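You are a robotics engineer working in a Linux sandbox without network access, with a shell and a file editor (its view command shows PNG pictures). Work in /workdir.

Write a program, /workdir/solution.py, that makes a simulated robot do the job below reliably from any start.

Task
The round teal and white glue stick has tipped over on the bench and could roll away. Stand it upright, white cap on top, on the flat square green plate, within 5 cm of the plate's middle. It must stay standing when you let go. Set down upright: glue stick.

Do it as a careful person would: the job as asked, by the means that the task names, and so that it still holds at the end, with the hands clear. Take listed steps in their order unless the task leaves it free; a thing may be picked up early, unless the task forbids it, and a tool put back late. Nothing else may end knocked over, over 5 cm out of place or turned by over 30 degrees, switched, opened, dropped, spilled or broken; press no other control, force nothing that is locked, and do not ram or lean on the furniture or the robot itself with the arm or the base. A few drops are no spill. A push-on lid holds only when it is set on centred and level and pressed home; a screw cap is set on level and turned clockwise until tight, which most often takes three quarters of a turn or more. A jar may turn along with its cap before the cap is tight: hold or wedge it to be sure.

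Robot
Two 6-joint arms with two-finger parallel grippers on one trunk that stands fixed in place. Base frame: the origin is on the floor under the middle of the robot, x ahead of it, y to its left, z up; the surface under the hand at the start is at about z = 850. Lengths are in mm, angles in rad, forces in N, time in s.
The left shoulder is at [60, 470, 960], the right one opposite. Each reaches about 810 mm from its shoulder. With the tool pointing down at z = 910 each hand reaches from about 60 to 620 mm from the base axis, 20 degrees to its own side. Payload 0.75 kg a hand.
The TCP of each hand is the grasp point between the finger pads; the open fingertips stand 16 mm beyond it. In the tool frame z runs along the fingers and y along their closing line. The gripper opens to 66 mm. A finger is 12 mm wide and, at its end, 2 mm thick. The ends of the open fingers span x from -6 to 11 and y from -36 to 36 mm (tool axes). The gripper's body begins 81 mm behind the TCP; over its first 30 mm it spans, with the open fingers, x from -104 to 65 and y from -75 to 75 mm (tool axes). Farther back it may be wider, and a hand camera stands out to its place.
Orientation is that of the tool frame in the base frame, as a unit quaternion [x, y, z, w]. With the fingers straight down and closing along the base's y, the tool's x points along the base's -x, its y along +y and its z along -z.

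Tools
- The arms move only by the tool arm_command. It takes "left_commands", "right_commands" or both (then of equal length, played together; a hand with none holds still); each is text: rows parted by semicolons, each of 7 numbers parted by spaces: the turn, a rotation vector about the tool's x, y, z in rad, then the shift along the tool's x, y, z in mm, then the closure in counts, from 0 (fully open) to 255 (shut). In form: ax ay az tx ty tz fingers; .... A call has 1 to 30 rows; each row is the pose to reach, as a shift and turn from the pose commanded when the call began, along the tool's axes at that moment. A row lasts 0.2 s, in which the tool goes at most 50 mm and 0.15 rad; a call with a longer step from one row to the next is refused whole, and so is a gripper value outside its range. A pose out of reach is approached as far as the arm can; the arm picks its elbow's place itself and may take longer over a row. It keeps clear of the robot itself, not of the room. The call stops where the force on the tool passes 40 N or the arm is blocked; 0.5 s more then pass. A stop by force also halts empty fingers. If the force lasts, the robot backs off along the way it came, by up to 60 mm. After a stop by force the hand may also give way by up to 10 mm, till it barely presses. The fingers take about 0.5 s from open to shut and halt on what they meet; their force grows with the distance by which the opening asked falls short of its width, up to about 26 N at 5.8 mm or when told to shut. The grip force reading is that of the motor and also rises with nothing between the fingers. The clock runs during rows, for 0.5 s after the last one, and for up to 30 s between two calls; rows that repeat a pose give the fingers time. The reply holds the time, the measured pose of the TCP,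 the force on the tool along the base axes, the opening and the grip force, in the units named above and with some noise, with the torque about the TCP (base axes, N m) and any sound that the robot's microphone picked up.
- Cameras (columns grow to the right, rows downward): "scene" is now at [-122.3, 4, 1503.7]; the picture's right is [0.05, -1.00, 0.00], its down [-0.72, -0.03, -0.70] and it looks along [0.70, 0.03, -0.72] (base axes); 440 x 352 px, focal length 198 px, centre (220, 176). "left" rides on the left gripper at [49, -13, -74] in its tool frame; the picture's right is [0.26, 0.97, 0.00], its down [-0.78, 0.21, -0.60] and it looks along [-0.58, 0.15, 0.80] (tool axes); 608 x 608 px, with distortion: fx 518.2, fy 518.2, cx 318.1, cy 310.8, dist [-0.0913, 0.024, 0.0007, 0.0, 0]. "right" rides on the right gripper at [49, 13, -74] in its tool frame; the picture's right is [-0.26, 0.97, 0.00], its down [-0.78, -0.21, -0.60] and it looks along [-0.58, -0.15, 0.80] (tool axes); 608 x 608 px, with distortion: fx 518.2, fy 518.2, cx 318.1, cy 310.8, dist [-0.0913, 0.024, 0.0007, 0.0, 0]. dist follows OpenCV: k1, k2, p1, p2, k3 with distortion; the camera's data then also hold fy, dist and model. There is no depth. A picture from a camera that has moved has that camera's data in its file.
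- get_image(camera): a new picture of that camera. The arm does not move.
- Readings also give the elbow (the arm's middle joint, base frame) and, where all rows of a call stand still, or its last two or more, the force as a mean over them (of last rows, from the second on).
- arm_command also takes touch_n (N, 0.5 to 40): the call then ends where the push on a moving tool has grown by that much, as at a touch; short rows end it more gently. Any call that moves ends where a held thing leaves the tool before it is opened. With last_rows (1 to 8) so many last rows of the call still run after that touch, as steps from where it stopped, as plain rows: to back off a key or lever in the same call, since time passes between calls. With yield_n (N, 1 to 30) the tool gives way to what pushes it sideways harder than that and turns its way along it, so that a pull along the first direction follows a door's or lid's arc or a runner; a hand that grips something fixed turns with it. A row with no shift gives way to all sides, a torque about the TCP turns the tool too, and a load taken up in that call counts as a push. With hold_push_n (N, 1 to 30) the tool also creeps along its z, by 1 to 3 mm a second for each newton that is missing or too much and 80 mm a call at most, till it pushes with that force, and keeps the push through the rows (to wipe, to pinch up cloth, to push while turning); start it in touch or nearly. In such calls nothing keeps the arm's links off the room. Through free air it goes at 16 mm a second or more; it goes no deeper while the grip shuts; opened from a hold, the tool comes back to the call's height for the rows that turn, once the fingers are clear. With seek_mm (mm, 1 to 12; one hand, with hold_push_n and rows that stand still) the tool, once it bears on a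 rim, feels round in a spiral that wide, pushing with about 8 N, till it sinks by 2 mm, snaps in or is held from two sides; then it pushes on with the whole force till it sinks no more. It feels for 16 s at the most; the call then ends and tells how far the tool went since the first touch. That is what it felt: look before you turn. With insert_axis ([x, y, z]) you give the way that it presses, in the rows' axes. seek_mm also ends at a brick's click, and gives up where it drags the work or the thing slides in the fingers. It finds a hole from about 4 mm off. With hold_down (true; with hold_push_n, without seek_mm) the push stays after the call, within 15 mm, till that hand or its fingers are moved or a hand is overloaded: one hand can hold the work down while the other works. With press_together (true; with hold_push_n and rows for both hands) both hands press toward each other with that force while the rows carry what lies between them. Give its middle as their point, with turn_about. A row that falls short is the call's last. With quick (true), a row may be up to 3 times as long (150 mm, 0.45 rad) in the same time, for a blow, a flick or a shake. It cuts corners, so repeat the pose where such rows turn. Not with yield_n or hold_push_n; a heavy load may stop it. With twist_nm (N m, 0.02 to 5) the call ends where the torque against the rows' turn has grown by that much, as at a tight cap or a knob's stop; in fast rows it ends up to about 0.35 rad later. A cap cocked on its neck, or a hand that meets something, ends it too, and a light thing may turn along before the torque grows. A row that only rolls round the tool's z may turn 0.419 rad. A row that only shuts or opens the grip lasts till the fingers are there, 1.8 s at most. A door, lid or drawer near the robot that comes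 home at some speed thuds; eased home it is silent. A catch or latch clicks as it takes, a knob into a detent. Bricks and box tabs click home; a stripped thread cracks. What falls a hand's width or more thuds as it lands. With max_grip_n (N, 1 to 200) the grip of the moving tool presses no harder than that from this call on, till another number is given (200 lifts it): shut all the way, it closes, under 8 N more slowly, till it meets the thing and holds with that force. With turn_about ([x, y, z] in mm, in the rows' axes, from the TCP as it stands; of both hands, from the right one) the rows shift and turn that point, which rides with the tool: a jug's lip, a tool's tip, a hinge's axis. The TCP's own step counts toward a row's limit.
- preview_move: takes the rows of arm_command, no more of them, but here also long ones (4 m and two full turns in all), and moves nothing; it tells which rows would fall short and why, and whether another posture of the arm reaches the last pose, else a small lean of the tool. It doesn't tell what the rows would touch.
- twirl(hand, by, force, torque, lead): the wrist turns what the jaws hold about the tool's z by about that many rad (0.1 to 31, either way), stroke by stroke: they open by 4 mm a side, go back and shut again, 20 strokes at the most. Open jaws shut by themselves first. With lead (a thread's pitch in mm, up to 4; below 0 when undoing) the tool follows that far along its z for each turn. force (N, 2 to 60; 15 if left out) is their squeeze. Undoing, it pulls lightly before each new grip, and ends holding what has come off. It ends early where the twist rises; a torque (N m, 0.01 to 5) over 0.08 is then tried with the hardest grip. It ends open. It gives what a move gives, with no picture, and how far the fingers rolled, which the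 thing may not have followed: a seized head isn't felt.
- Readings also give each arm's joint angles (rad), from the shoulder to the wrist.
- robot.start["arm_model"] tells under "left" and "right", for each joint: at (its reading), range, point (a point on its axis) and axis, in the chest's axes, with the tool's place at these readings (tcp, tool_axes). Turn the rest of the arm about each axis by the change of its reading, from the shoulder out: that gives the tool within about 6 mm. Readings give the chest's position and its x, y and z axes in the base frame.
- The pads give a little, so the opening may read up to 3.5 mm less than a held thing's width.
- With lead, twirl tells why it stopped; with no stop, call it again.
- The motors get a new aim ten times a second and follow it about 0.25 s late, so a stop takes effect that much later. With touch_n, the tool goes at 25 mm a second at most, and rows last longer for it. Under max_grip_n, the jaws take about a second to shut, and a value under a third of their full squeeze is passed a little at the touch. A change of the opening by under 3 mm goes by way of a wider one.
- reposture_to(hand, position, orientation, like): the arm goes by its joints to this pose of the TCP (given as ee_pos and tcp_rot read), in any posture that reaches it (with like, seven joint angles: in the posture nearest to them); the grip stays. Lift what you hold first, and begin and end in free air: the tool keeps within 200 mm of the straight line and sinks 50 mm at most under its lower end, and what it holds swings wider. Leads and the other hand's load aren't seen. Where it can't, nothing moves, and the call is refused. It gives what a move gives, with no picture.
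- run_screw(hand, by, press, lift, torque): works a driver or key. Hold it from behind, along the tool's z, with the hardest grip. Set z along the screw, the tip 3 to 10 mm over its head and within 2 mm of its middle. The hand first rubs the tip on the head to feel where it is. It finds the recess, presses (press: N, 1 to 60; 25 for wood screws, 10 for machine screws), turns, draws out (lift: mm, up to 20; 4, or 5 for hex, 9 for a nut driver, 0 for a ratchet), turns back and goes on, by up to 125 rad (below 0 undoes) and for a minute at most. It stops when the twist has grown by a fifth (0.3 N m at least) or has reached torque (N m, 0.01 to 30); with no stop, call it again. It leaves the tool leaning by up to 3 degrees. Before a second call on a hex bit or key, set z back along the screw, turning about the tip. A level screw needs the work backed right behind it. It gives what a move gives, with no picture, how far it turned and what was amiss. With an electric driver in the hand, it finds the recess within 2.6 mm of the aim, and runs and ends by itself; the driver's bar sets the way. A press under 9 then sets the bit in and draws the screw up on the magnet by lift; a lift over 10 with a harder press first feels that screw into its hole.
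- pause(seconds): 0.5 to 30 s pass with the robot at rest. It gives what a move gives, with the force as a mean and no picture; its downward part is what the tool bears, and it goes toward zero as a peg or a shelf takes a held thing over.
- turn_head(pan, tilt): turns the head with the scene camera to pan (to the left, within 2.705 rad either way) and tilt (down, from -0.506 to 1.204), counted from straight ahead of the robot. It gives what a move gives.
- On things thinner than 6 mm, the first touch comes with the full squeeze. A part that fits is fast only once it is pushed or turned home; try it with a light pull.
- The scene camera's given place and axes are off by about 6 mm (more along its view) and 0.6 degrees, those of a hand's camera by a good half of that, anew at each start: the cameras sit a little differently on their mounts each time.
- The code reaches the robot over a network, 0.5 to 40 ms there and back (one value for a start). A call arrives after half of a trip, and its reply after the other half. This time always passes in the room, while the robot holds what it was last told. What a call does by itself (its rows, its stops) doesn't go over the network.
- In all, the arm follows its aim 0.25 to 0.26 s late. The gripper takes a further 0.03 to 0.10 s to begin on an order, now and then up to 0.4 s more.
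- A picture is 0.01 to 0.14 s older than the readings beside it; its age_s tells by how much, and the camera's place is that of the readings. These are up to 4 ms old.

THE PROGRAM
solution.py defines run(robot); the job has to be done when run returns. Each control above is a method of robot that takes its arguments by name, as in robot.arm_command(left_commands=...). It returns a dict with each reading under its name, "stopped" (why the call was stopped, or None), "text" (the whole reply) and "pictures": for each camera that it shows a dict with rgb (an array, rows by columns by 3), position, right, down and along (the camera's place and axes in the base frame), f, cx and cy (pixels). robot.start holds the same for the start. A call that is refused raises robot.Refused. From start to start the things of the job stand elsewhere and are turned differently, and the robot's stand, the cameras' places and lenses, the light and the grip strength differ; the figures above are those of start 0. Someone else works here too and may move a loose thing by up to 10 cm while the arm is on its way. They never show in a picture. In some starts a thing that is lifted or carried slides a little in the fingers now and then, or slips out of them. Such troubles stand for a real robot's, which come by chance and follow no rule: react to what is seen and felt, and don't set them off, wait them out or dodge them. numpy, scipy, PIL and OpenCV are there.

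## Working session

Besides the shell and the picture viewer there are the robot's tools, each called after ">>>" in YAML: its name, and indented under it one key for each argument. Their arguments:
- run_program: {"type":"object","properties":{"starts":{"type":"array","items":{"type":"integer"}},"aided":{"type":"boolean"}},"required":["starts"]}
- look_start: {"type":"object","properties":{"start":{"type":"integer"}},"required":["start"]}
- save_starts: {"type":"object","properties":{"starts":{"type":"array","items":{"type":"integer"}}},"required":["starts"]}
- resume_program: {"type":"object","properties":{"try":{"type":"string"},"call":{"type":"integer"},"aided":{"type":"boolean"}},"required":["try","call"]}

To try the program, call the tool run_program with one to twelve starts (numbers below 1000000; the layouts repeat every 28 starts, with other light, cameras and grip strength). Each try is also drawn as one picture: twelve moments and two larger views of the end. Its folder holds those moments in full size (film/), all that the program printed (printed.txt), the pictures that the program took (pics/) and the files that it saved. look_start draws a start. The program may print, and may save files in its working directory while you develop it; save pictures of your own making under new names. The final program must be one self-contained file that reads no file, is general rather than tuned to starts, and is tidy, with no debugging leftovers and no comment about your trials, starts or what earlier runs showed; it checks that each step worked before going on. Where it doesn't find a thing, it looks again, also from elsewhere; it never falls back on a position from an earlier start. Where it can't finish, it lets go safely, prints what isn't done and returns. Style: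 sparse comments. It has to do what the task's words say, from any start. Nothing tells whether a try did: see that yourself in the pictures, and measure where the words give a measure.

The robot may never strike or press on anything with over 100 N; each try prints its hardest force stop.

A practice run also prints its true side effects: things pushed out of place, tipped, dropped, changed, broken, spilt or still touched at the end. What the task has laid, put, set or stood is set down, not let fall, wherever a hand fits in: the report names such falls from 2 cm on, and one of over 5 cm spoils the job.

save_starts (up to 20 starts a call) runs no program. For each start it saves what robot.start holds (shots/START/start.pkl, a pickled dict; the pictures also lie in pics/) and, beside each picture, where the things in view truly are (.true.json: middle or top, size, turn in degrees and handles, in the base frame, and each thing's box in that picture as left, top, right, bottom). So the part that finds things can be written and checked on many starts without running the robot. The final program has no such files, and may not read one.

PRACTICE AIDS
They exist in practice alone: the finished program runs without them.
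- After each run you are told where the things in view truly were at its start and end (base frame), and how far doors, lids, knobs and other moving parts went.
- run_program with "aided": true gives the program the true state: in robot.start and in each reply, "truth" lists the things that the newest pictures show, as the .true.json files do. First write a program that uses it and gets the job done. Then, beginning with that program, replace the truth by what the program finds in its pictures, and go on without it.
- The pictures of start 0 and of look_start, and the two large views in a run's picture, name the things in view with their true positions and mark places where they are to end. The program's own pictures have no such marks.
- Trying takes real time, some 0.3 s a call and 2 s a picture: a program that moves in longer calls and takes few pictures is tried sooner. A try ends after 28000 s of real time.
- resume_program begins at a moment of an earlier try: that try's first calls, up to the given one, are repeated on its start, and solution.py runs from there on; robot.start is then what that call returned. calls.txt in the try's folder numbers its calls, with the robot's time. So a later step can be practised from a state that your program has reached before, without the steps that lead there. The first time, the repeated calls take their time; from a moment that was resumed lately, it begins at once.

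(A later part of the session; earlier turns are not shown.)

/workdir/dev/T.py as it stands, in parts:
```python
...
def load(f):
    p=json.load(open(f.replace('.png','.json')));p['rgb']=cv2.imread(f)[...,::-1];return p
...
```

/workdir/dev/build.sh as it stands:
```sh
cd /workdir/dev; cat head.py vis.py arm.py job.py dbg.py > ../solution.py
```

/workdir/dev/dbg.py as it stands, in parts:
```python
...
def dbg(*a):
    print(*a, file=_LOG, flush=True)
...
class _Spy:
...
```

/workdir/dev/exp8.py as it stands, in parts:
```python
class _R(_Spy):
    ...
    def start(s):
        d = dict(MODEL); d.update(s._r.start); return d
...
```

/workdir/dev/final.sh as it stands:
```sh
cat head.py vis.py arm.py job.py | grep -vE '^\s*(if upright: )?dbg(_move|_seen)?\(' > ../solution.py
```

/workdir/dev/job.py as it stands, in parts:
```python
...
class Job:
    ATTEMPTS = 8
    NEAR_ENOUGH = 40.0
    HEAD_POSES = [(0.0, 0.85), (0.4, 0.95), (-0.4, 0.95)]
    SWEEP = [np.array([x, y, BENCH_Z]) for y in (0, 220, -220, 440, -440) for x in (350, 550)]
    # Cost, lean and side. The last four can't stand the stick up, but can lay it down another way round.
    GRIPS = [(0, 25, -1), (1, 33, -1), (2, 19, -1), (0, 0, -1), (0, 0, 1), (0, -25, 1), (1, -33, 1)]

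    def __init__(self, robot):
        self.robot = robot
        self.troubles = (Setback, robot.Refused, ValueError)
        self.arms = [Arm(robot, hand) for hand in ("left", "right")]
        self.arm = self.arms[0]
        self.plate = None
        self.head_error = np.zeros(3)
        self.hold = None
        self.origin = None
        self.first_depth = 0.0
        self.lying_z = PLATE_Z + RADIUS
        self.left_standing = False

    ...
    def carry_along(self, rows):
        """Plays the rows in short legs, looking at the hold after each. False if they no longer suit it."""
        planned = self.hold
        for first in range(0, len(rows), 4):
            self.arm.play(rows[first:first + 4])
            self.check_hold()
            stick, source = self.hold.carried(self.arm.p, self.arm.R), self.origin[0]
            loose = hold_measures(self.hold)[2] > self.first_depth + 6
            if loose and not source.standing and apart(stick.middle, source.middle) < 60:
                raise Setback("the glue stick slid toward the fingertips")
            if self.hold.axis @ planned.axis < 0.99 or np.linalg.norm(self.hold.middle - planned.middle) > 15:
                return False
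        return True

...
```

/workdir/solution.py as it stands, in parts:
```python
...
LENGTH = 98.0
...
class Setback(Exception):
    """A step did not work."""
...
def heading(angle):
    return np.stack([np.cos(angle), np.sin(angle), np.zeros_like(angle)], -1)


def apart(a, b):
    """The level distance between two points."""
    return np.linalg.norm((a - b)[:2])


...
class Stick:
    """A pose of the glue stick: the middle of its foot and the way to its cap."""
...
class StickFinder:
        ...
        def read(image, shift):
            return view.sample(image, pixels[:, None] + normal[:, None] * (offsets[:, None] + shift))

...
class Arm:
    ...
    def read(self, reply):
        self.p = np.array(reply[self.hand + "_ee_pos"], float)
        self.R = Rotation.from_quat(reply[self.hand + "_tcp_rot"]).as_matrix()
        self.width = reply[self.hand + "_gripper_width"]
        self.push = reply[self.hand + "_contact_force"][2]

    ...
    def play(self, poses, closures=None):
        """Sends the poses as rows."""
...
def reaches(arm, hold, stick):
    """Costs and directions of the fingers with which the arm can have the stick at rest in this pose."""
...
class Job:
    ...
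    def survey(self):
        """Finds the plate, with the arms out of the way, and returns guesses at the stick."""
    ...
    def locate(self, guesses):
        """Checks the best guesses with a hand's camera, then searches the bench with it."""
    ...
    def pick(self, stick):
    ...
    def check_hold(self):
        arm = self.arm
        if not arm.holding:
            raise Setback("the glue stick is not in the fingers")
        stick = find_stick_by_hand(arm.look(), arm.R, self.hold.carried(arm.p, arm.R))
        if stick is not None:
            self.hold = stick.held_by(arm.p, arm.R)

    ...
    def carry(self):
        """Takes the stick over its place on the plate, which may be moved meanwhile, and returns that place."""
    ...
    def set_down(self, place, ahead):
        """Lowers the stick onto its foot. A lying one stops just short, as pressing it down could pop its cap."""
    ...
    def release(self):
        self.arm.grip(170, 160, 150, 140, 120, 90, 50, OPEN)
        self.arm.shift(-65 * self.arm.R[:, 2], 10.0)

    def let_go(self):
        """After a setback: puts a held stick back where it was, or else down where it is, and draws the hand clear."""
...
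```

```bash
cd /workdir/dev && cp ../solution.py old/solution_v4_final_candidate.py && cat > mkexp11.py <<'E'
import pickle,sys
cases = eval(sys.argv[1])
keys = {tuple(round(v) for v in pickle.load(open(f'../shots/{i}/start.pkl','rb'))['left_ee_pos']): c for i, c in cases.items()}
print('CASES =', repr(keys))
print('''
def run(robot):
    p0 = np.array(robot.start['left_ee_pos'])
    case = CASES[min(CASES, key=lambda k: np.linalg.norm(p0 - k))]
    print('forced', case)
    J = Job(_Spy(robot))
    if case[0] == 'back':
        def carry_along(rows):
            del J.carry_along
            J.arm.play(rows[:case[1]]); J.check_hold()
            dbg('=== SETUP DONE')
            raise Setback('forced put-back')
        J.carry_along = carry_along
    else:
        def places(arm, hold):
            ax = heading(np.radians(float(case[3])))
            st = Stick(np.array([case[1], case[2], J.lying_z]) - ax * LENGTH / 2, ax)
            for cost, ahead in reaches(arm, hold, st):
                yield cost, st, ahead
        J.pick(J.locate(J.survey()))
        J.places = places
        try:
            J.set_down(*J.carry()); J.release()
        except Setback as e:
            print('setup failed', e); J.let_go()
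        del J.places
        dbg('=== SETUP DONE')
    J.run()
''')
E
sh build.sh && python mkexp11.py "{9:('back',4), 10:('back',4), 2:('back',12), 20:('at',400,60,-10), 22:('at',430,40,20)}" >> ../solution.py
```

```text
(no output)
```

>>> run_program:
  starts: [9,10,2,20,22]

```text
start 9: the program ran to its end; ended at 120 s after 111 calls; force stops 0; side effects: none; picture: runs/034_start9/film.png
truly, at the start (base frame, mm): glue stick middle [474.0, 270.0, 863.0], turned 33.0 degrees; smooth build plate middle [462.0, -92.0, 851.0], turned 95.0 degrees; funnel middle [327.0, 188.0, 912.0], turned -89.0 degrees; glue stick cap middle [454.0, 301.0, 863.0], turned 33.0 degrees; cured resin cover middle [580.0, 170.0, 858.0], turned -101.0 degrees; resin bracket middle [595.0, 340.0, 870.0], turned -114.0 degrees
truly, at the end (base frame, mm): glue stick middle [444.0, -101.0, 898.0], turned -48.0 degrees; smooth build plate middle [462.0, -92.0, 851.0], turned 95.0 degrees; funnel middle [327.0, 188.0, 912.0], turned -89.0 degrees; resin gear middle [595.0, 520.0, 867.0], turned -90.0 degrees; resin bracket middle [595.0, 340.0, 870.0], turned -114.0 degrees; steel drip tray middle [635.0, 430.0, 860.0], turned -90.0 degrees; microfibre cloth middle [652.0, -482.0, 853.0], its own corners [[532.0, -359.0, 853.0], [527.0, -593.0, 854.0], [764.0, -600.0, 853.0], [769.0, -366.0, 853.0]], 100% lying open; resin knob middle [675.0, 430.0, 871.0], turned -78.0 degrees; glue stick cap middle [444.0, -101.0, 935.0], turned -48.0 degrees; worn build platform middle [620.0, -730.0, 895.0], turned -90.0 degrees
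truly, parts that move: top drawer unit drawer slides from 0 (shut) to 375 (open) mm: 0 at the start, 0 to 0 on the way, 0 at the end; second drawer unit drawer slides from 0 (shut) to 375 (open) mm: 0 at the start, 0 to 0 on the way, 0 at the end
forced ('back', 4)
Setback: forced put-back
Done: the glue stick stands in the middle of the green plate.

start 10: the program ran to its end; ended at 132 s after 129 calls; force stops 0; side effects: none; picture: runs/034_start10/film.png
truly, at the start (base frame, mm): glue stick middle [474.0, 220.0, 863.0], turned 33.0 degrees; smooth build plate middle [448.0, -139.0, 851.0], turned 2.0 degrees; funnel middle [327.0, 138.0, 912.0], turned -89.0 degrees; glue stick cap middle [454.0, 251.0, 863.0], turned 33.0 degrees; cured resin cover middle [580.0, 120.0, 858.0], turned -101.0 degrees; resin bracket middle [595.0, 290.0, 870.0], turned -114.0 degrees
truly, at the end (base frame, mm): glue stick middle [453.0, -159.0, 898.0], turned -51.0 degrees; smooth build plate middle [447.0, -139.0, 851.0], turned 2.0 degrees; resin gear middle [595.0, 470.0, 867.0], turned -90.0 degrees; glue stick cap middle [453.0, -159.0, 935.0], turned -51.0 degrees; funnel middle [327.0, 138.0, 912.0], turned -89.0 degrees; steel drip tray middle [635.0, 380.0, 860.0], turned -90.0 degrees; resin bracket middle [595.0, 290.0, 870.0], turned -114.0 degrees; microfibre cloth middle [652.0, -532.0, 853.0], its own corners [[532.0, -409.0, 853.0], [527.0, -643.0, 854.0], [764.0, -650.0, 853.0], [769.0, -416.0, 853.0]], 100% lying open; resin knob middle [675.0, 380.0, 871.0], turned -78.0 degrees
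truly, parts that move: top drawer unit drawer slides from 0 (shut) to 375 (open) mm: 0 at the start, 0 to 0 on the way, 0 at the end; second drawer unit drawer slides from 0 (shut) to 375 (open) mm: 0 at the start, 0 to 0 on the way, 0 at the end
forced ('back', 4)
Setback: forced put-back
Done: the glue stick stands in the middle of the green plate.

start 2: the program ran to its end; ended at 131 s after 116 calls; force stops 0; side effects: none; picture: runs/034_start2/film.png
truly, at the start (base frame, mm): glue stick middle [474.0, 220.0, 863.0], turned 33.0 degrees; smooth build plate middle [411.0, -223.0, 851.0], turned 90.0 degrees; funnel middle [327.0, 138.0, 912.0], turned -89.0 degrees; glue stick cap middle [454.0, 251.0, 863.0], turned 33.0 degrees; cured resin cover middle [580.0, 120.0, 858.0], turned -101.0 degrees; resin bracket middle [595.0, 290.0, 870.0], turned -114.0 degrees
truly, at the end (base frame, mm): glue stick middle [403.0, -221.0, 898.0], turned -65.0 degrees; smooth build plate middle [411.0, -223.0, 851.0], turned 90.0 degrees; glue stick cap middle [403.0, -221.0, 935.0], turned -65.0 degrees; resin gear middle [595.0, 470.0, 867.0], turned -90.0 degrees; funnel middle [327.0, 138.0, 912.0], turned -89.0 degrees; steel drip tray middle [635.0, 380.0, 860.0], turned -90.0 degrees; resin bracket middle [595.0, 290.0, 870.0], turned -114.0 degrees; microfibre cloth middle [652.0, -532.0, 853.0], its own corners [[532.0, -409.0, 853.0], [527.0, -643.0, 854.0], [764.0, -650.0, 853.0], [769.0, -416.0, 853.0]], 100% lying open; resin knob middle [675.0, 380.0, 871.0], turned -78.0 degrees
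truly, parts that move: top drawer unit drawer slides from 0 (shut) to 375 (open) mm: 0 at the start, 0 to 0 on the way, 0 at the end; second drawer unit drawer slides from 0 (shut) to 375 (open) mm: 0 at the start, 0 to 0 on the way, 0 at the end
forced ('back', 12)
Setback: forced put-back
Done: the glue stick stands in the middle of the green plate.

start 20: the program ran to its end; ended at 260 s after 241 calls; force stops 0; side effects: none; picture: runs/034_start20/film.png
truly, at the start (base frame, mm): glue stick middle [524.0, 270.0, 863.0], turned 33.0 degrees; smooth build plate middle [432.0, -151.0, 851.0], turned 168.0 degrees; funnel middle [377.0, 188.0, 912.0], turned -89.0 degrees
truly, at the end (base frame, mm): glue stick middle [429.0, -152.0, 898.0], turned -51.0 degrees; smooth build plate middle [432.0, -151.0, 851.0], turned 168.0 degrees; funnel middle [377.0, 188.0, 912.0], turned -89.0 degrees; glue stick cap middle [429.0, -152.0, 935.0], turned -51.0 degrees; resin gear middle [645.0, 520.0, 867.0], turned -90.0 degrees; resin bracket middle [645.0, 340.0, 870.0], turned -114.0 degrees; steel drip tray middle [685.0, 430.0, 860.0], turned -90.0 degrees; microfibre cloth middle [702.0, -482.0, 853.0], its own corners [[582.0, -359.0, 853.0], [577.0, -593.0, 854.0], [814.0, -600.0, 853.0], [819.0, -366.0, 853.0]], 100% lying open
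truly, parts that move: top drawer unit drawer slides from 0 (shut) to 375 (open) mm: 0 at the start, 0 to 0 on the way, 0 at the end; second drawer unit drawer slides from 0 (shut) to 375 (open) mm: 0 at the start, 0 to 0 on the way, 0 at the end
forced ('at', 400, 60, -10)
setup failed no pose of the arms reaches there
Setback: the glue stick slid toward the fingertips
Setback: the glue stick slid toward the fingertips
Setback: the glue stick slid toward the fingertips
Done: the glue stick stands in the middle of the green plate.

start 22: the program ran to its end; ended at 178 s after 156 calls; force stops 0; side effects: none; picture: runs/034_start22/film.png
truly, at the start (base frame, mm): glue stick middle [424.0, 320.0, 863.0], turned 33.0 degrees; smooth build plate middle [384.0, -101.0, 851.0], turned 70.0 degrees; funnel middle [277.0, 238.0, 912.0], turned -89.0 degrees; glue stick cap middle [404.0, 351.0, 863.0], turned 33.0 degrees; cured resin cover middle [530.0, 220.0, 858.0], turned -101.0 degrees; resin bracket middle [545.0, 390.0, 870.0], turned -114.0 degrees; sanding block middle [670.0, 200.0, 865.0], turned -90.0 degrees; steel drip tray middle [585.0, 480.0, 860.0], turned -90.0 degrees; resin knob middle [625.0, 480.0, 871.0], turned -78.0 degrees; sponge middle [670.0, -20.0, 866.0]; top drawer unit drawer middle [387.0, 280.0, 650.0], slid to 0.0 (shut 0.0, open 375.0); scrap tub middle [650.0, -180.0, 880.0], turned -90.0 degrees
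truly, at the end (base frame, mm): glue stick middle [384.0, -98.0, 898.0], turned -5.0 degrees; smooth build plate middle [384.0, -101.0, 851.0], turned 70.0 degrees; funnel middle [277.0, 238.0, 912.0], turned -89.0 degrees; resin bracket middle [545.0, 390.0, 870.0], turned -114.0 degrees; resin gear middle [545.0, 570.0, 867.0], turned -90.0 degrees; steel drip tray middle [585.0, 480.0, 860.0], turned -90.0 degrees; microfibre cloth middle [602.0, -432.0, 853.0], its own corners [[482.0, -309.0, 853.0], [477.0, -543.0, 854.0], [714.0, -550.0, 853.0], [719.0, -316.0, 853.0]], 100% lying open; resin knob middle [625.0, 480.0, 871.0], turned -78.0 degrees; worn build platform middle [570.0, -680.0, 895.0], turned -90.0 degrees; cured resin cover middle [530.0, 220.0, 858.0], turned -101.0 degrees; glue stick cap middle [384.0, -98.0, 935.0], turned -5.0 degrees
truly, parts that move: top drawer unit drawer slides from 0 (shut) to 375 (open) mm: 0 at the start, 0 to 0 on the way, 0 at the end
forced ('at', 430, 40, 20)
Done: the glue stick stands in the middle of the green plate.
```

```bash
cd /workdir/runs && grep -c "heard" 034_*/log.txt; grep -h heard 034_*/log.txt | cut -c1-200; grep -E "SEEN (held|by12)|SETBACK|SETUP|^foot" 034_start20/log.txt | cut -c1-120 | head -48; grep -E "GRASP|PLACE|^foot" 034_start22/log.txt | cut -c1-100 | uniq
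```

```text
034_start10/log.txt:0
034_start2/log.txt:0
034_start20/log.txt:0
034_start22/log.txt:0
034_start9/log.txt:0
SEEN by12 [521.7 271.3 859.4] [-0.52  0.85  0.03] y 0.2 z 43.7 s 36.8 lean 25.3 sc 0.98 true []
SEEN by12 [521.9 270.5 860.2] [-0.52  0.85  0.02] y 0.4 z 4.7 s 50.7 lean 23.5 sc 0.78 true []
SEEN held [521.9 269.8 881.1] [-0.52  0.85  0.04] y 0.0 z 5.5 s 50.6 lean 23.9 sc 0.70 true []
SEEN held [520.2 269.9 902.7] [-0.52  0.85  0.03] y 0.1 z 5.3 s 50.5 lean 24.0 sc 0.74 true []
foot [550.7 230.6 867.2] target [546.1 230.8 859.1]
=== SETUP DONE
SEEN by12 [527.4 269.7 859.6] [-0.52  0.85  0.03] y -0.5 z 41.1 s 38.2 lean 25.0 sc 0.97 true []
SEEN by12 [527.3 268.7 859.9] [-0.52  0.85  0.03] y 2.4 z 4.9 s 48.1 lean 24.2 sc 0.83 true []
SEEN held [526.4 270.2 873.6] [-0.53  0.85  0.04] y 0.1 z 6.8 s 47.9 lean 23.7 sc 0.73 true []
SEEN held [524.2 250.6 973.9] [-0.46  0.89  0.06] y 0.2 z 11.1 s 46.1 lean 23.4 sc 0.83 true []
SETBACK the glue stick slid toward the fingertips
SEEN held [527.1 269.  900.3] [-0.53  0.85  0.03] y 0.0 z 11.5 s 46.1 lean 23.4 sc 0.83 true []
foot [552.1 228.8 865.3] target [551.6 229.1 858.6]
SEEN by12 [527.3 268.9 859.7] [-0.52  0.85  0.03] y 0.9 z 44.1 s 37.7 lean 25.2 sc 0.95 true []
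SEEN by12 [527.3 268.  860. ] [-0.52  0.85  0.02] y 1.1 z 5.0 s 48.0 lean 24.2 sc 0.80 true []
SEEN held [526.7 268.7 879.3] [-0.53  0.85  0.04] y 0.1 z 4.9 s 49.6 lean 23.9 sc 0.73 true []
SEEN held [523.4 244.6 972.3] [-0.43  0.9   0.06] y 0.3 z 13.0 s 46.2 lean 23.4 sc 0.87 true []
SETBACK the glue stick slid toward the fingertips
SEEN held [528.1 268.3 900.8] [-0.52  0.85  0.02] y -0.1 z 13.0 s 46.1 lean 23.4 sc 0.84 true []
foot [551.2 228.9 866.3] target [551.6 228.4 858.9]
SEEN by12 [528.4 269.  859.6] [-0.52  0.85  0.03] y 0.9 z 43.1 s 37.0 lean 24.9 sc 0.96 true []
SEEN by12 [528.5 268.  860.1] [-0.52  0.85  0.02] y 1.5 z 4.5 s 47.8 lean 24.6 sc 0.82 true []
SEEN held [525.5 270.2 872.5] [-0.53  0.85  0.05] y 0.2 z 4.6 s 47.7 lean 24.7 sc 0.71 true []
SEEN held [526.5 252.5 973. ] [-0.46  0.88  0.05] y -0.1 z 11.5 s 45.5 lean 23.5 sc 0.83 true []
SETBACK the glue stick slid toward the fingertips
SEEN held [528.5 268.3 901.8] [-0.52  0.86  0.02] y 0.0 z 11.7 s 45.2 lean 23.5 sc 0.82 true []
foot [553.2 228.9 866.7] target [552.7 228.4 859.1]
SEEN by12 [529.3 268.8 859.2] [-0.51  0.86  0.03] y -0.8 z 39.4 s 38.8 lean 24.9 sc 0.93 true []
SEEN by12 [529.6 268.  860. ] [-0.51  0.86  0.03] y 2.3 z 4.8 s 48.7 lean 24.2 sc 0.82 true []
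SEEN held [528.5 268.5 878. ] [-0.52  0.85  0.04] y 0.2 z 5.0 s 49.5 lean 23.9 sc 0.72 true []
SEEN held [527.3 244.  979.6] [-0.43  0.9   0.07] y 0.3 z 4.8 s 49.6 lean 23.8 sc 0.73 true []
SEEN held [505.3 165.6 988.1] [-0.08  0.97  0.22] y 0.3 z 4.8 s 49.6 lean 23.9 sc 0.87 true []
SEEN held [486.4  89.1 994. ] [0.23 0.87 0.45] y 0.4 z 5.9 s 49.9 lean 23.5 sc 0.75 true []
SEEN held [469.4  14.  991.7] [0.37 0.6  0.71] y 0.1 z 6.2 s 50.0 lean 23.8 sc 0.85 true []
SEEN held [452.3 -61.1 989.6] [0.32 0.27 0.91] y 0.5 z 6.2 s 50.1 lean 23.6 sc 0.85 true []
SEEN held [ 435.3 -136.6  985. ] [ 0.06 -0.    1.  ] y 0.2 z 6.3 s 52.9 lean 23.9 sc 0.83 true []
SEEN held [ 433.8 -149.7  943.8] [-0.   -0.02  1.  ] y -0.0 z 6.0 s 53.3 lean 24.0 sc 0.86 true []
SEEN held [ 433.1 -151.5  939.7] [-0.01 -0.    1.  ] y 0.2 z 6.2 s 53.1 lean 23.9 sc 0.83 true []
foot [ 435.6 -150.5  856.1] target [ 434.  -150.5  852. ]
GRASP left [-0.9  0.  -0.4] [ 0.  0. -1.]
PLACE [384.   23.2 863.1] [0.9 0.3 0. ] [ 0.1 -0.2 -1. ] plate [386.6 -99.4 852. ] [0. 0. 0.]
foot [382.3  22.5 870.9] target [384.   23.2 863.1]
GRASP right [0.9 0.  0.4] [ 0.  0. -1.]
PLACE [336.7 -99.5 865.2] [1. 0. 0.] [ 0.  0. -1.] plate [387.3 -99.5 852. ] [-1.6  0.   0. ]
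foot [336.6 -99.6 871.4] target [336.7 -99.5 865.2]
GRASP right [-0.9  0.  -0.4] [ 0.  0. -1.]
PLACE [ 385.9 -102.6  852. ] [0. 0. 1.] [0.9 0.5 0. ] plate [386.9 -99.9 852. ] [-1.1 -2.7  0. ]
foot [ 386.6 -101.4  848.8] target [ 385.9 -102.6  852. ]
```

```bash
cd /workdir/dev && python - <<'E'
j=open('job.py').read()
j=j.replace('''            if loose and not source.standing and apart(stick.middle, source.middle) < 60:
                raise''','''            if loose and self.regrips_left and not source.standing and apart(stick.middle, source.middle) < 60:
                self.regrips_left -= 1
                raise''')
j=j.replace('''        self.first_depth = 0.0
''','''        self.first_depth = 0.0
        self.regrips_left = 3
''')
j=j.replace("ATTEMPTS = 8","ATTEMPTS = 10")
open('job.py','w').write(j)
E
sh final.sh; cd ..; grep -c dbg solution.py; awk 'length>120{print FNR": "length}' solution.py; python -c "import solution"; md5sum solution.py; cp solution.py dev/old/solution_v5.py; grep -n "#" solution.py
```

```text
0
558e72eb7138e4f908f717fd7bf13c9e  solution.py
16:# The glue stick, in mm along its axis from the foot.
24:# The gripper.
613:    # Cost, lean and side. The last four can't stand the stick up, but can lay it down another way round.
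```

>>> run_program:
  starts: [119,120,121,122,123,124,125,126,127,128,129,130]

```text
start 119: the program ran to its end; ended at 74 s after 72 calls; force stops 0; side effects: none; picture: runs/035_start119/film.png
truly, at the start (base frame, mm): glue stick middle [474.0, 270.0, 863.0], turned 33.0 degrees; smooth build plate middle [391.0, -130.0, 851.0], turned 2.0 degrees; funnel middle [327.0, 188.0, 912.0], turned -89.0 degrees; resin gear middle [595.0, 520.0, 867.0], turned -90.0 degrees
truly, at the end (base frame, mm): glue stick middle [385.0, -142.0, 898.0], turned -54.0 degrees; smooth build plate middle [391.0, -130.0, 851.0], turned 2.0 degrees; funnel middle [327.0, 188.0, 912.0], turned -89.0 degrees; resin gear middle [595.0, 520.0, 867.0], turned -90.0 degrees; glue stick cap middle [385.0, -142.0, 935.0], turned -54.0 degrees; resin bracket middle [595.0, 340.0, 870.0], turned -114.0 degrees; steel drip tray middle [635.0, 430.0, 860.0], turned -90.0 degrees; microfibre cloth middle [652.0, -482.0, 853.0], its own corners [[532.0, -359.0, 853.0], [527.0, -593.0, 854.0], [764.0, -600.0, 853.0], [769.0, -366.0, 853.0]], 100% lying open; resin knob middle [675.0, 430.0, 871.0], turned -78.0 degrees; worn build platform middle [620.0, -730.0, 895.0], turned -90.0 degrees
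truly, parts that move: top drawer unit drawer slides from 0 (shut) to 375 (open) mm: 0 at the start, 0 to 0 on the way, 0 at the end; second drawer unit drawer slides from 0 (shut) to 375 (open) mm: 0 at the start, 0 to 0 on the way, 0 at the end
Done: the glue stick stands in the middle of the green plate.

start 120: the program ran to its end; ended at 70 s after 65 calls; force stops 0; side effects: none; picture: runs/035_start120/film.png
truly, at the start (base frame, mm): glue stick middle [474.0, 270.0, 863.0], turned 33.0 degrees; smooth build plate middle [439.0, -184.0, 851.0], turned 5.0 degrees; funnel middle [327.0, 188.0, 912.0], turned -89.0 degrees; glue stick cap middle [454.0, 301.0, 863.0], turned 33.0 degrees; cured resin cover middle [580.0, 170.0, 858.0], turned -101.0 degrees
truly, at the end (base frame, mm): glue stick middle [438.0, -183.0, 898.0], turned -61.0 degrees; smooth build plate middle [439.0, -184.0, 851.0], turned 5.0 degrees; funnel middle [327.0, 188.0, 912.0], turned -89.0 degrees; glue stick cap middle [438.0, -183.0, 935.0], turned -61.0 degrees; resin gear middle [595.0, 520.0, 867.0], turned -90.0 degrees; resin bracket middle [595.0, 340.0, 870.0], turned -114.0 degrees; steel drip tray middle [635.0, 430.0, 860.0], turned -90.0 degrees; microfibre cloth middle [652.0, -482.0, 853.0], its own corners [[532.0, -359.0, 853.0], [527.0, -593.0, 854.0], [764.0, -600.0, 853.0], [769.0, -366.0, 853.0]], 100% lying open; resin knob middle [675.0, 430.0, 871.0], turned -78.0 degrees; worn build platform middle [620.0, -730.0, 895.0], turned -90.0 degrees
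truly, parts that move: top drawer unit drawer slides from 0 (shut) to 375 (open) mm: 0 at the start, 0 to 0 on the way, 0 at the end; second drawer unit drawer slides from 0 (shut) to 375 (open) mm: 0 at the start, 0 to 0 on the way, 0 at the end
Done: the glue stick stands in the middle of the green plate.

start 121: the program ran to its end; ended at 130 s after 117 calls; force stops 0; side effects: none; picture: runs/035_start121/film.png
truly, at the start (base frame, mm): glue stick middle [474.0, 270.0, 863.0], turned 33.0 degrees; smooth build plate middle [462.0, -92.0, 851.0], turned 95.0 degrees; funnel middle [327.0, 188.0, 912.0], turned -89.0 degrees; glue stick cap middle [454.0, 301.0, 863.0], turned 33.0 degrees; cured resin cover middle [580.0, 170.0, 858.0], turned -101.0 degrees; resin bracket middle [595.0, 340.0, 870.0], turned -114.0 degrees
truly, at the end (base frame, mm): glue stick middle [452.0, -109.0, 898.0], turned -49.0 degrees; smooth build plate middle [462.0, -92.0, 851.0], turned 95.0 degrees; funnel middle [327.0, 188.0, 912.0], turned -89.0 degrees; resin gear middle [595.0, 520.0, 867.0], turned -90.0 degrees; resin bracket middle [595.0, 340.0, 870.0], turned -114.0 degrees; steel drip tray middle [635.0, 430.0, 860.0], turned -90.0 degrees; microfibre cloth middle [652.0, -482.0, 853.0], its own corners [[532.0, -359.0, 853.0], [527.0, -593.0, 854.0], [764.0, -600.0, 853.0], [769.0, -366.0, 853.0]], 100% lying open; resin knob middle [675.0, 430.0, 871.0], turned -78.0 degrees; glue stick cap middle [452.0, -109.0, 935.0], turned -49.0 degrees; worn build platform middle [620.0, -730.0, 895.0], turned -90.0 degrees
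truly, parts that move: top drawer unit drawer slides from 0 (shut) to 375 (open) mm: 0 at the start, 0 to 0 on the way, 0 at the end; second drawer unit drawer slides from 0 (shut) to 375 (open) mm: 0 at the start, 0 to 0 on the way, 0 at the end
Setback: the glue stick slid toward the fingertips
Done: the glue stick stands in the middle of the green plate.

start 122: the program ran to its end; ended at 76 s after 73 calls; force stops 0; side effects: none; picture: runs/035_start122/film.png
truly, at the start (base frame, mm): glue stick middle [474.0, 220.0, 863.0], turned 33.0 degrees; smooth build plate middle [448.0, -139.0, 851.0], turned 2.0 degrees; funnel middle [327.0, 138.0, 912.0], turned -89.0 degrees; glue stick cap middle [454.0, 251.0, 863.0], turned 33.0 degrees; cured resin cover middle [580.0, 120.0, 858.0], turned -101.0 degrees; resin bracket middle [595.0, 290.0, 870.0], turned -114.0 degrees
truly, at the end (base frame, mm): glue stick middle [439.0, -154.0, 898.0], turned -50.0 degrees; smooth build plate middle [448.0, -139.0, 851.0], turned 2.0 degrees; resin gear middle [595.0, 470.0, 867.0], turned -90.0 degrees; glue stick cap middle [439.0, -154.0, 935.0], turned -50.0 degrees; funnel middle [327.0, 138.0, 912.0], turned -89.0 degrees; steel drip tray middle [635.0, 380.0, 860.0], turned -90.0 degrees; resin bracket middle [595.0, 290.0, 870.0], turned -114.0 degrees; microfibre cloth middle [652.0, -532.0, 853.0], its own corners [[532.0, -409.0, 853.0], [527.0, -643.0, 854.0], [764.0, -650.0, 853.0], [769.0, -416.0, 853.0]], 100% lying open; resin knob middle [675.0, 380.0, 871.0], turned -78.0 degrees
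truly, parts that move: top drawer unit drawer slides from 0 (shut) to 375 (open) mm: 0 at the start, 0 to 0 on the way, 0 at the end; second drawer unit drawer slides from 0 (shut) to 375 (open) mm: 0 at the start, 0 to 0 on the way, 0 at the end
Done: the glue stick stands in the middle of the green plate.

start 123: the program ran to its end; ended at 76 s after 72 calls; force stops 0; side effects: none; picture: runs/035_start123/film.png
truly, at the start (base frame, mm): glue stick middle [424.0, 320.0, 863.0], turned 33.0 degrees; smooth build plate middle [374.0, -133.0, 851.0], turned -178.0 degrees; funnel middle [277.0, 238.0, 912.0], turned -89.0 degrees; glue stick cap middle [404.0, 351.0, 863.0], turned 33.0 degrees; cured resin cover middle [530.0, 220.0, 858.0], turned -101.0 degrees; resin bracket middle [545.0, 390.0, 870.0], turned -114.0 degrees; sanding block middle [670.0, 200.0, 865.0], turned -90.0 degrees; scrap tub middle [650.0, -180.0, 880.0], turned -90.0 degrees
truly, at the end (base frame, mm): glue stick middle [392.0, -150.0, 898.0], turned -53.0 degrees; smooth build plate middle [374.0, -133.0, 851.0], turned -178.0 degrees; funnel middle [277.0, 238.0, 912.0], turned -89.0 degrees; resin gear middle [545.0, 570.0, 867.0], turned -90.0 degrees; resin bracket middle [545.0, 390.0, 870.0], turned -114.0 degrees; steel drip tray middle [585.0, 480.0, 860.0], turned -90.0 degrees; microfibre cloth middle [602.0, -432.0, 853.0], its own corners [[482.0, -309.0, 853.0], [477.0, -543.0, 854.0], [714.0, -550.0, 853.0], [719.0, -316.0, 853.0]], 100% lying open; glue stick cap middle [392.0, -150.0, 935.0], turned -53.0 degrees; resin knob middle [625.0, 480.0, 871.0], turned -78.0 degrees; worn build platform middle [570.0, -680.0, 895.0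], turned -90.0 degrees; cured resin cover middle [530.0, 220.0, 858.0], turned -101.0 degrees
truly, parts that move: top drawer unit drawer slides from 0 (shut) to 375 (open) mm: 0 at the start, 0 to 0 on the way, 0 at the end
Done: the glue stick stands in the middle of the green plate.

start 124: the program ran to its end; ended at 117 s after 108 calls; force stops 0; side effects: none; picture: runs/035_start124/film.png
truly, at the start (base frame, mm): glue stick middle [424.0, 270.0, 863.0], turned 33.0 degrees; smooth build plate middle [350.0, -153.0, 851.0], turned -1.0 degrees; funnel middle [277.0, 188.0, 912.0], turned -89.0 degrees; glue stick cap middle [404.0, 301.0, 863.0], turned 33.0 degrees; cured resin cover middle [530.0, 170.0, 858.0], turned -101.0 degrees; resin bracket middle [545.0, 340.0, 870.0], turned -114.0 degrees
truly, at the end (base frame, mm): glue stick middle [333.0, -163.0, 898.0], turned -58.0 degrees; smooth build plate middle [350.0, -153.0, 851.0], turned -1.0 degrees; resin gear middle [545.0, 520.0, 867.0], turned -90.0 degrees; glue stick cap middle [333.0, -163.0, 935.0], turned -58.0 degrees; resin bracket middle [545.0, 340.0, 870.0], turned -114.0 degrees; funnel middle [277.0, 188.0, 912.0], turned -89.0 degrees; steel drip tray middle [585.0, 430.0, 860.0], turned -90.0 degrees; microfibre cloth middle [602.0, -482.0, 853.0], its own corners [[482.0, -359.0, 853.0], [477.0, -593.0, 854.0], [714.0, -600.0, 853.0], [719.0, -366.0, 853.0]], 100% lying open; resin knob middle [625.0, 430.0, 871.0], turned -78.0 degrees; worn build platform middle [570.0, -730.0, 895.0], turned -90.0 degrees; cured resin cover middle [530.0, 170.0, 858.0], turned -101.0 degrees; blow gun middle [670.0, 705.0, 863.0], turned -90.0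 degrees
truly, parts that move: top drawer unit drawer slides from 0 (shut) to 375 (open) mm: 0 at the start, 0 to 0 on the way, 0 at the end; blow gun trigger turns from 0 (shut) to 12 (open) degrees: -0 at the start, -0 to -0 on the way, -0 at the end
Setback: the glue stick slid toward the fingertips
Done: the glue stick stands in the middle of the green plate.

start 125: the program ran to its end; ended at 75 s after 73 calls; force stops 0; side effects: none; picture: runs/035_start125/film.png
truly, at the start (base frame, mm): glue stick middle [474.0, 270.0, 863.0], turned 33.0 degrees; smooth build plate middle [419.0, -99.0, 851.0], turned -96.0 degrees; funnel middle [327.0, 188.0, 912.0], turned -89.0 degrees; resin gear middle [595.0, 520.0, 867.0], turned -90.0 degrees
truly, at the end (base frame, mm): glue stick middle [423.0, -112.0, 898.0], turned -50.0 degrees; smooth build plate middle [419.0, -99.0, 851.0], turned -96.0 degrees; funnel middle [327.0, 188.0, 912.0], turned -89.0 degrees; resin gear middle [595.0, 520.0, 867.0], turned -90.0 degrees; resin bracket middle [595.0, 340.0, 870.0], turned -114.0 degrees; steel drip tray middle [635.0, 430.0, 860.0], turned -90.0 degrees; microfibre cloth middle [652.0, -482.0, 853.0], its own corners [[532.0, -359.0, 853.0], [527.0, -593.0, 854.0], [764.0, -600.0, 853.0], [769.0, -366.0, 853.0]], 100% lying open; glue stick cap middle [423.0, -112.0, 935.0], turned -50.0 degrees; resin knob middle [675.0, 430.0, 871.0], turned -78.0 degrees; worn build platform middle [620.0, -730.0, 895.0], turned -90.0 degrees
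truly, parts that move: top drawer unit drawer slides from 0 (shut) to 375 (open) mm: 0 at the start, 0 to 0 on the way, 0 at the end; second drawer unit drawer slides from 0 (shut) to 375 (open) mm: 0 at the start, 0 to 0 on the way, 0 at the end
Done: the glue stick stands in the middle of the green plate.

start 126: the program ran to its end; ended at 72 s after 69 calls; force stops 0; side effects: none; picture: runs/035_start126/film.png
truly, at the start (base frame, mm): glue stick middle [424.0, 270.0, 863.0], turned 33.0 degrees; smooth build plate middle [388.0, -151.0, 851.0], turned -98.0 degrees; funnel middle [277.0, 188.0, 912.0], turned -89.0 degrees; glue stick cap middle [404.0, 301.0, 863.0], turned 33.0 degrees; cured resin cover middle [530.0, 170.0, 858.0], turned -101.0 degrees; sponge middle [670.0, -70.0, 866.0]
truly, at the end (base frame, mm): glue stick middle [385.0, -164.0, 898.0], turned -55.0 degrees; smooth build plate middle [388.0, -151.0, 851.0], turned -98.0 degrees; resin gear middle [545.0, 520.0, 867.0], turned -90.0 degrees; resin bracket middle [545.0, 340.0, 870.0], turned -114.0 degrees; funnel middle [277.0, 188.0, 912.0], turned -89.0 degrees; glue stick cap middle [385.0, -164.0, 935.0], turned -55.0 degrees; steel drip tray middle [585.0, 430.0, 860.0], turned -90.0 degrees; microfibre cloth middle [602.0, -482.0, 853.0], its own corners [[482.0, -359.0, 853.0], [477.0, -593.0, 854.0], [714.0, -600.0, 853.0], [719.0, -366.0, 853.0]], 100% lying open; resin knob middle [625.0, 430.0, 871.0], turned -78.0 degrees; worn build platform middle [570.0, -730.0, 895.0], turned -90.0 degrees; cured resin cover middle [530.0, 170.0, 858.0], turned -101.0 degrees; blow gun middle [670.0, 705.0, 863.0], turned -90.0 degrees
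truly, parts that move: top drawer unit drawer slides from 0 (shut) to 375 (open) mm: 0 at the start, 0 to 0 on the way, 0 at the end
Done: the glue stick stands in the middle of the green plate.

start 127: the program ran to its end; ended at 118 s after 104 calls; force stops 0; side effects: none; picture: runs/035_start127/film.png
truly, at the start (base frame, mm): glue stick middle [424.0, 270.0, 863.0], turned 33.0 degrees; smooth build plate middle [332.0, -128.0, 851.0], turned 95.0 degrees; funnel middle [277.0, 188.0, 912.0], turned -89.0 degrees; glue stick cap middle [404.0, 301.0, 863.0], turned 33.0 degrees; cured resin cover middle [530.0, 170.0, 858.0], turned -101.0 degrees; resin bracket middle [545.0, 340.0, 870.0], turned -114.0 degrees; steel drip tray middle [585.0, 430.0, 860.0], turned -90.0 degrees; sanding block middle [670.0, 150.0, 865.0], turned -90.0 degrees; resin knob middle [625.0, 430.0, 871.0], turned -78.0 degrees; resin gear middle [545.0, 520.0, 867.0], turned -90.0 degrees; top drawer unit drawer middle [387.0, 230.0, 650.0], slid to 0.0 (shut 0.0, open 375.0)
truly, at the end (base frame, mm): glue stick middle [346.0, -112.0, 898.0], turned -57.0 degrees; smooth build plate middle [332.0, -128.0, 851.0], turned 95.0 degrees; resin gear middle [545.0, 520.0, 867.0], turned -90.0 degrees; resin bracket middle [545.0, 340.0, 870.0], turned -114.0 degrees; funnel middle [277.0, 188.0, 912.0], turned -89.0 degrees; steel drip tray middle [585.0, 430.0, 860.0], turned -90.0 degrees; microfibre cloth middle [602.0, -482.0, 853.0], its own corners [[482.0, -359.0, 853.0], [477.0, -593.0, 854.0], [714.0, -600.0, 853.0], [719.0, -366.0, 853.0]], 100% lying open; resin knob middle [625.0, 430.0, 871.0], turned -78.0 degrees; glue stick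 cap middle [346.0, -112.0, 935.0], turned -57.0 degrees; worn build platform middle [570.0, -730.0, 895.0], turned -90.0 degrees; cured resin cover middle [530.0, 170.0, 858.0], turned -101.0 degrees; blow gun middle [670.0, 705.0, 863.0], turned -90.0 degrees
truly, parts that move: top drawer unit drawer slides from 0 (shut) to 375 (open) mm: 0 at the start, 0 to 0 on the way, 0 at the end
Setback: the glue stick slid toward the fingertips
Done: the glue stick stands in the middle of the green plate.

start 128: the program ran to its end; ended at 78 s after 72 calls; force stops 0; side effects: none; picture: runs/035_start128/film.png
truly, at the start (base frame, mm): glue stick middle [424.0, 220.0, 863.0], turned 33.0 degrees; smooth build plate middle [342.0, -169.0, 851.0], turned -102.0 degrees; funnel middle [277.0, 138.0, 912.0], turned -89.0 degrees; glue stick cap middle [404.0, 251.0, 863.0], turned 33.0 degrees; cured resin cover middle [530.0, 120.0, 858.0], turned -101.0 degrees; resin bracket middle [545.0, 290.0, 870.0], turned -114.0 degrees
truly, at the end (base frame, mm): glue stick middle [345.0, -171.0, 898.0], turned -58.0 degrees; smooth build plate middle [342.0, -169.0, 851.0], turned -102.0 degrees; resin gear middle [545.0, 470.0, 867.0], turned -90.0 degrees; glue stick cap middle [345.0, -171.0, 935.0], turned -58.0 degrees; steel drip tray middle [585.0, 380.0, 860.0], turned -90.0 degrees; microfibre cloth middle [602.0, -532.0, 853.0], its own corners [[482.0, -409.0, 853.0], [477.0, -643.0, 854.0], [714.0, -650.0, 853.0], [719.0, -416.0, 853.0]], 100% lying open; resin bracket middle [545.0, 290.0, 870.0], turned -114.0 degrees; resin knob middle [625.0, 380.0, 871.0], turned -78.0 degrees; funnel middle [277.0, 138.0, 912.0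], turned -89.0 degrees; blow gun middle [670.0, 655.0, 863.0], turned -90.0 degrees; blow gun trigger middle [652.0, 633.0, 862.0], turned to -0.0 degrees (shut 0.0, open 12.0); scrap tub middle [650.0, -280.0, 880.0], turned -90.0 degrees; worn build platform middle [570.0, -780.0, 895.0], turned -90.0 degrees
truly, parts that move: blow gun trigger turns from 0 (shut) to 12 (open) degrees: -0 at the start, -0 to -0 on the way, -0 at the end; top drawer unit drawer slides from 0 (shut) to 375 (open) mm: 0 at the start, 0 to 0 on the way, 0 at the end
Done: the glue stick stands in the middle of the green plate.

start 129: the program ran to its end; ended at 68 s after 57 calls; force stops 0; side effects: none; picture: runs/035_start129/film.png
truly, at the start (base frame, mm): glue stick middle [524.0, 220.0, 863.0], turned 33.0 degrees; smooth build plate middle [470.0, -126.0, 851.0], turned -88.0 degrees; funnel middle [377.0, 138.0, 912.0], turned -89.0 degrees; glue stick cap middle [504.0, 251.0, 863.0], turned 33.0 degrees; cured resin cover middle [630.0, 120.0, 858.0], turned -101.0 degrees
truly, at the end (base frame, mm): glue stick middle [472.0, -123.0, 898.0], turned -45.0 degrees; smooth build plate middle [470.0, -126.0, 851.0], turned -88.0 degrees; funnel middle [377.0, 138.0, 912.0], turned -89.0 degrees; resin gear middle [645.0, 470.0, 867.0], turned -90.0 degrees; glue stick cap middle [472.0, -123.0, 935.0], turned -45.0 degrees; resin bracket middle [645.0, 290.0, 870.0], turned -114.0 degrees; steel drip tray middle [685.0, 380.0, 860.0], turned -90.0 degrees
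truly, parts that move: top drawer unit drawer slides from 0 (shut) to 375 (open) mm: 0 at the start, 0 to 0 on the way, 0 at the end; second drawer unit drawer slides from 0 (shut) to 375 (open) mm: 0 at the start, 0 to 0 on the way, 0 at the end
Done: the glue stick stands in the middle of the green plate.

start 130: the program ran to its end; ended at 78 s after 71 calls; force stops 0; side effects: none; picture: runs/035_start130/film.png
truly, at the start (base frame, mm): glue stick middle [474.0, 220.0, 863.0], turned 33.0 degrees; smooth build plate middle [434.0, -168.0, 851.0], turned -71.0 degrees; funnel middle [327.0, 138.0, 912.0], turned -89.0 degrees; glue stick cap middle [454.0, 251.0, 863.0], turned 33.0 degrees; cured resin cover middle [580.0, 120.0, 858.0], turned -101.0 degrees; resin bracket middle [595.0, 290.0, 870.0], turned -114.0 degrees
truly, at the end (base frame, mm): glue stick middle [435.0, -181.0, 898.0], turned -51.0 degrees; smooth build plate middle [434.0, -168.0, 851.0], turned -71.0 degrees; glue stick cap middle [435.0, -181.0, 935.0], turned -51.0 degrees; resin gear middle [595.0, 470.0, 867.0], turned -90.0 degrees; funnel middle [327.0, 138.0, 912.0], turned -89.0 degrees; steel drip tray middle [635.0, 380.0, 860.0], turned -90.0 degrees; resin bracket middle [595.0, 290.0, 870.0], turned -114.0 degrees; microfibre cloth middle [652.0, -532.0, 853.0], its own corners [[532.0, -409.0, 853.0], [527.0, -643.0, 854.0], [764.0, -650.0, 853.0], [769.0, -416.0, 853.0]], 100% lying open; resin knob middle [675.0, 380.0, 871.0], turned -78.0 degrees
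truly, parts that move: top drawer unit drawer slides from 0 (shut) to 375 (open) mm: 0 at the start, 0 to 0 on the way, 0 at the end; second drawer unit drawer slides from 0 (shut) to 375 (open) mm: 0 at the start, 0 to 0 on the way, 0 at the end
Done: the glue stick stands in the middle of the green plate.
```

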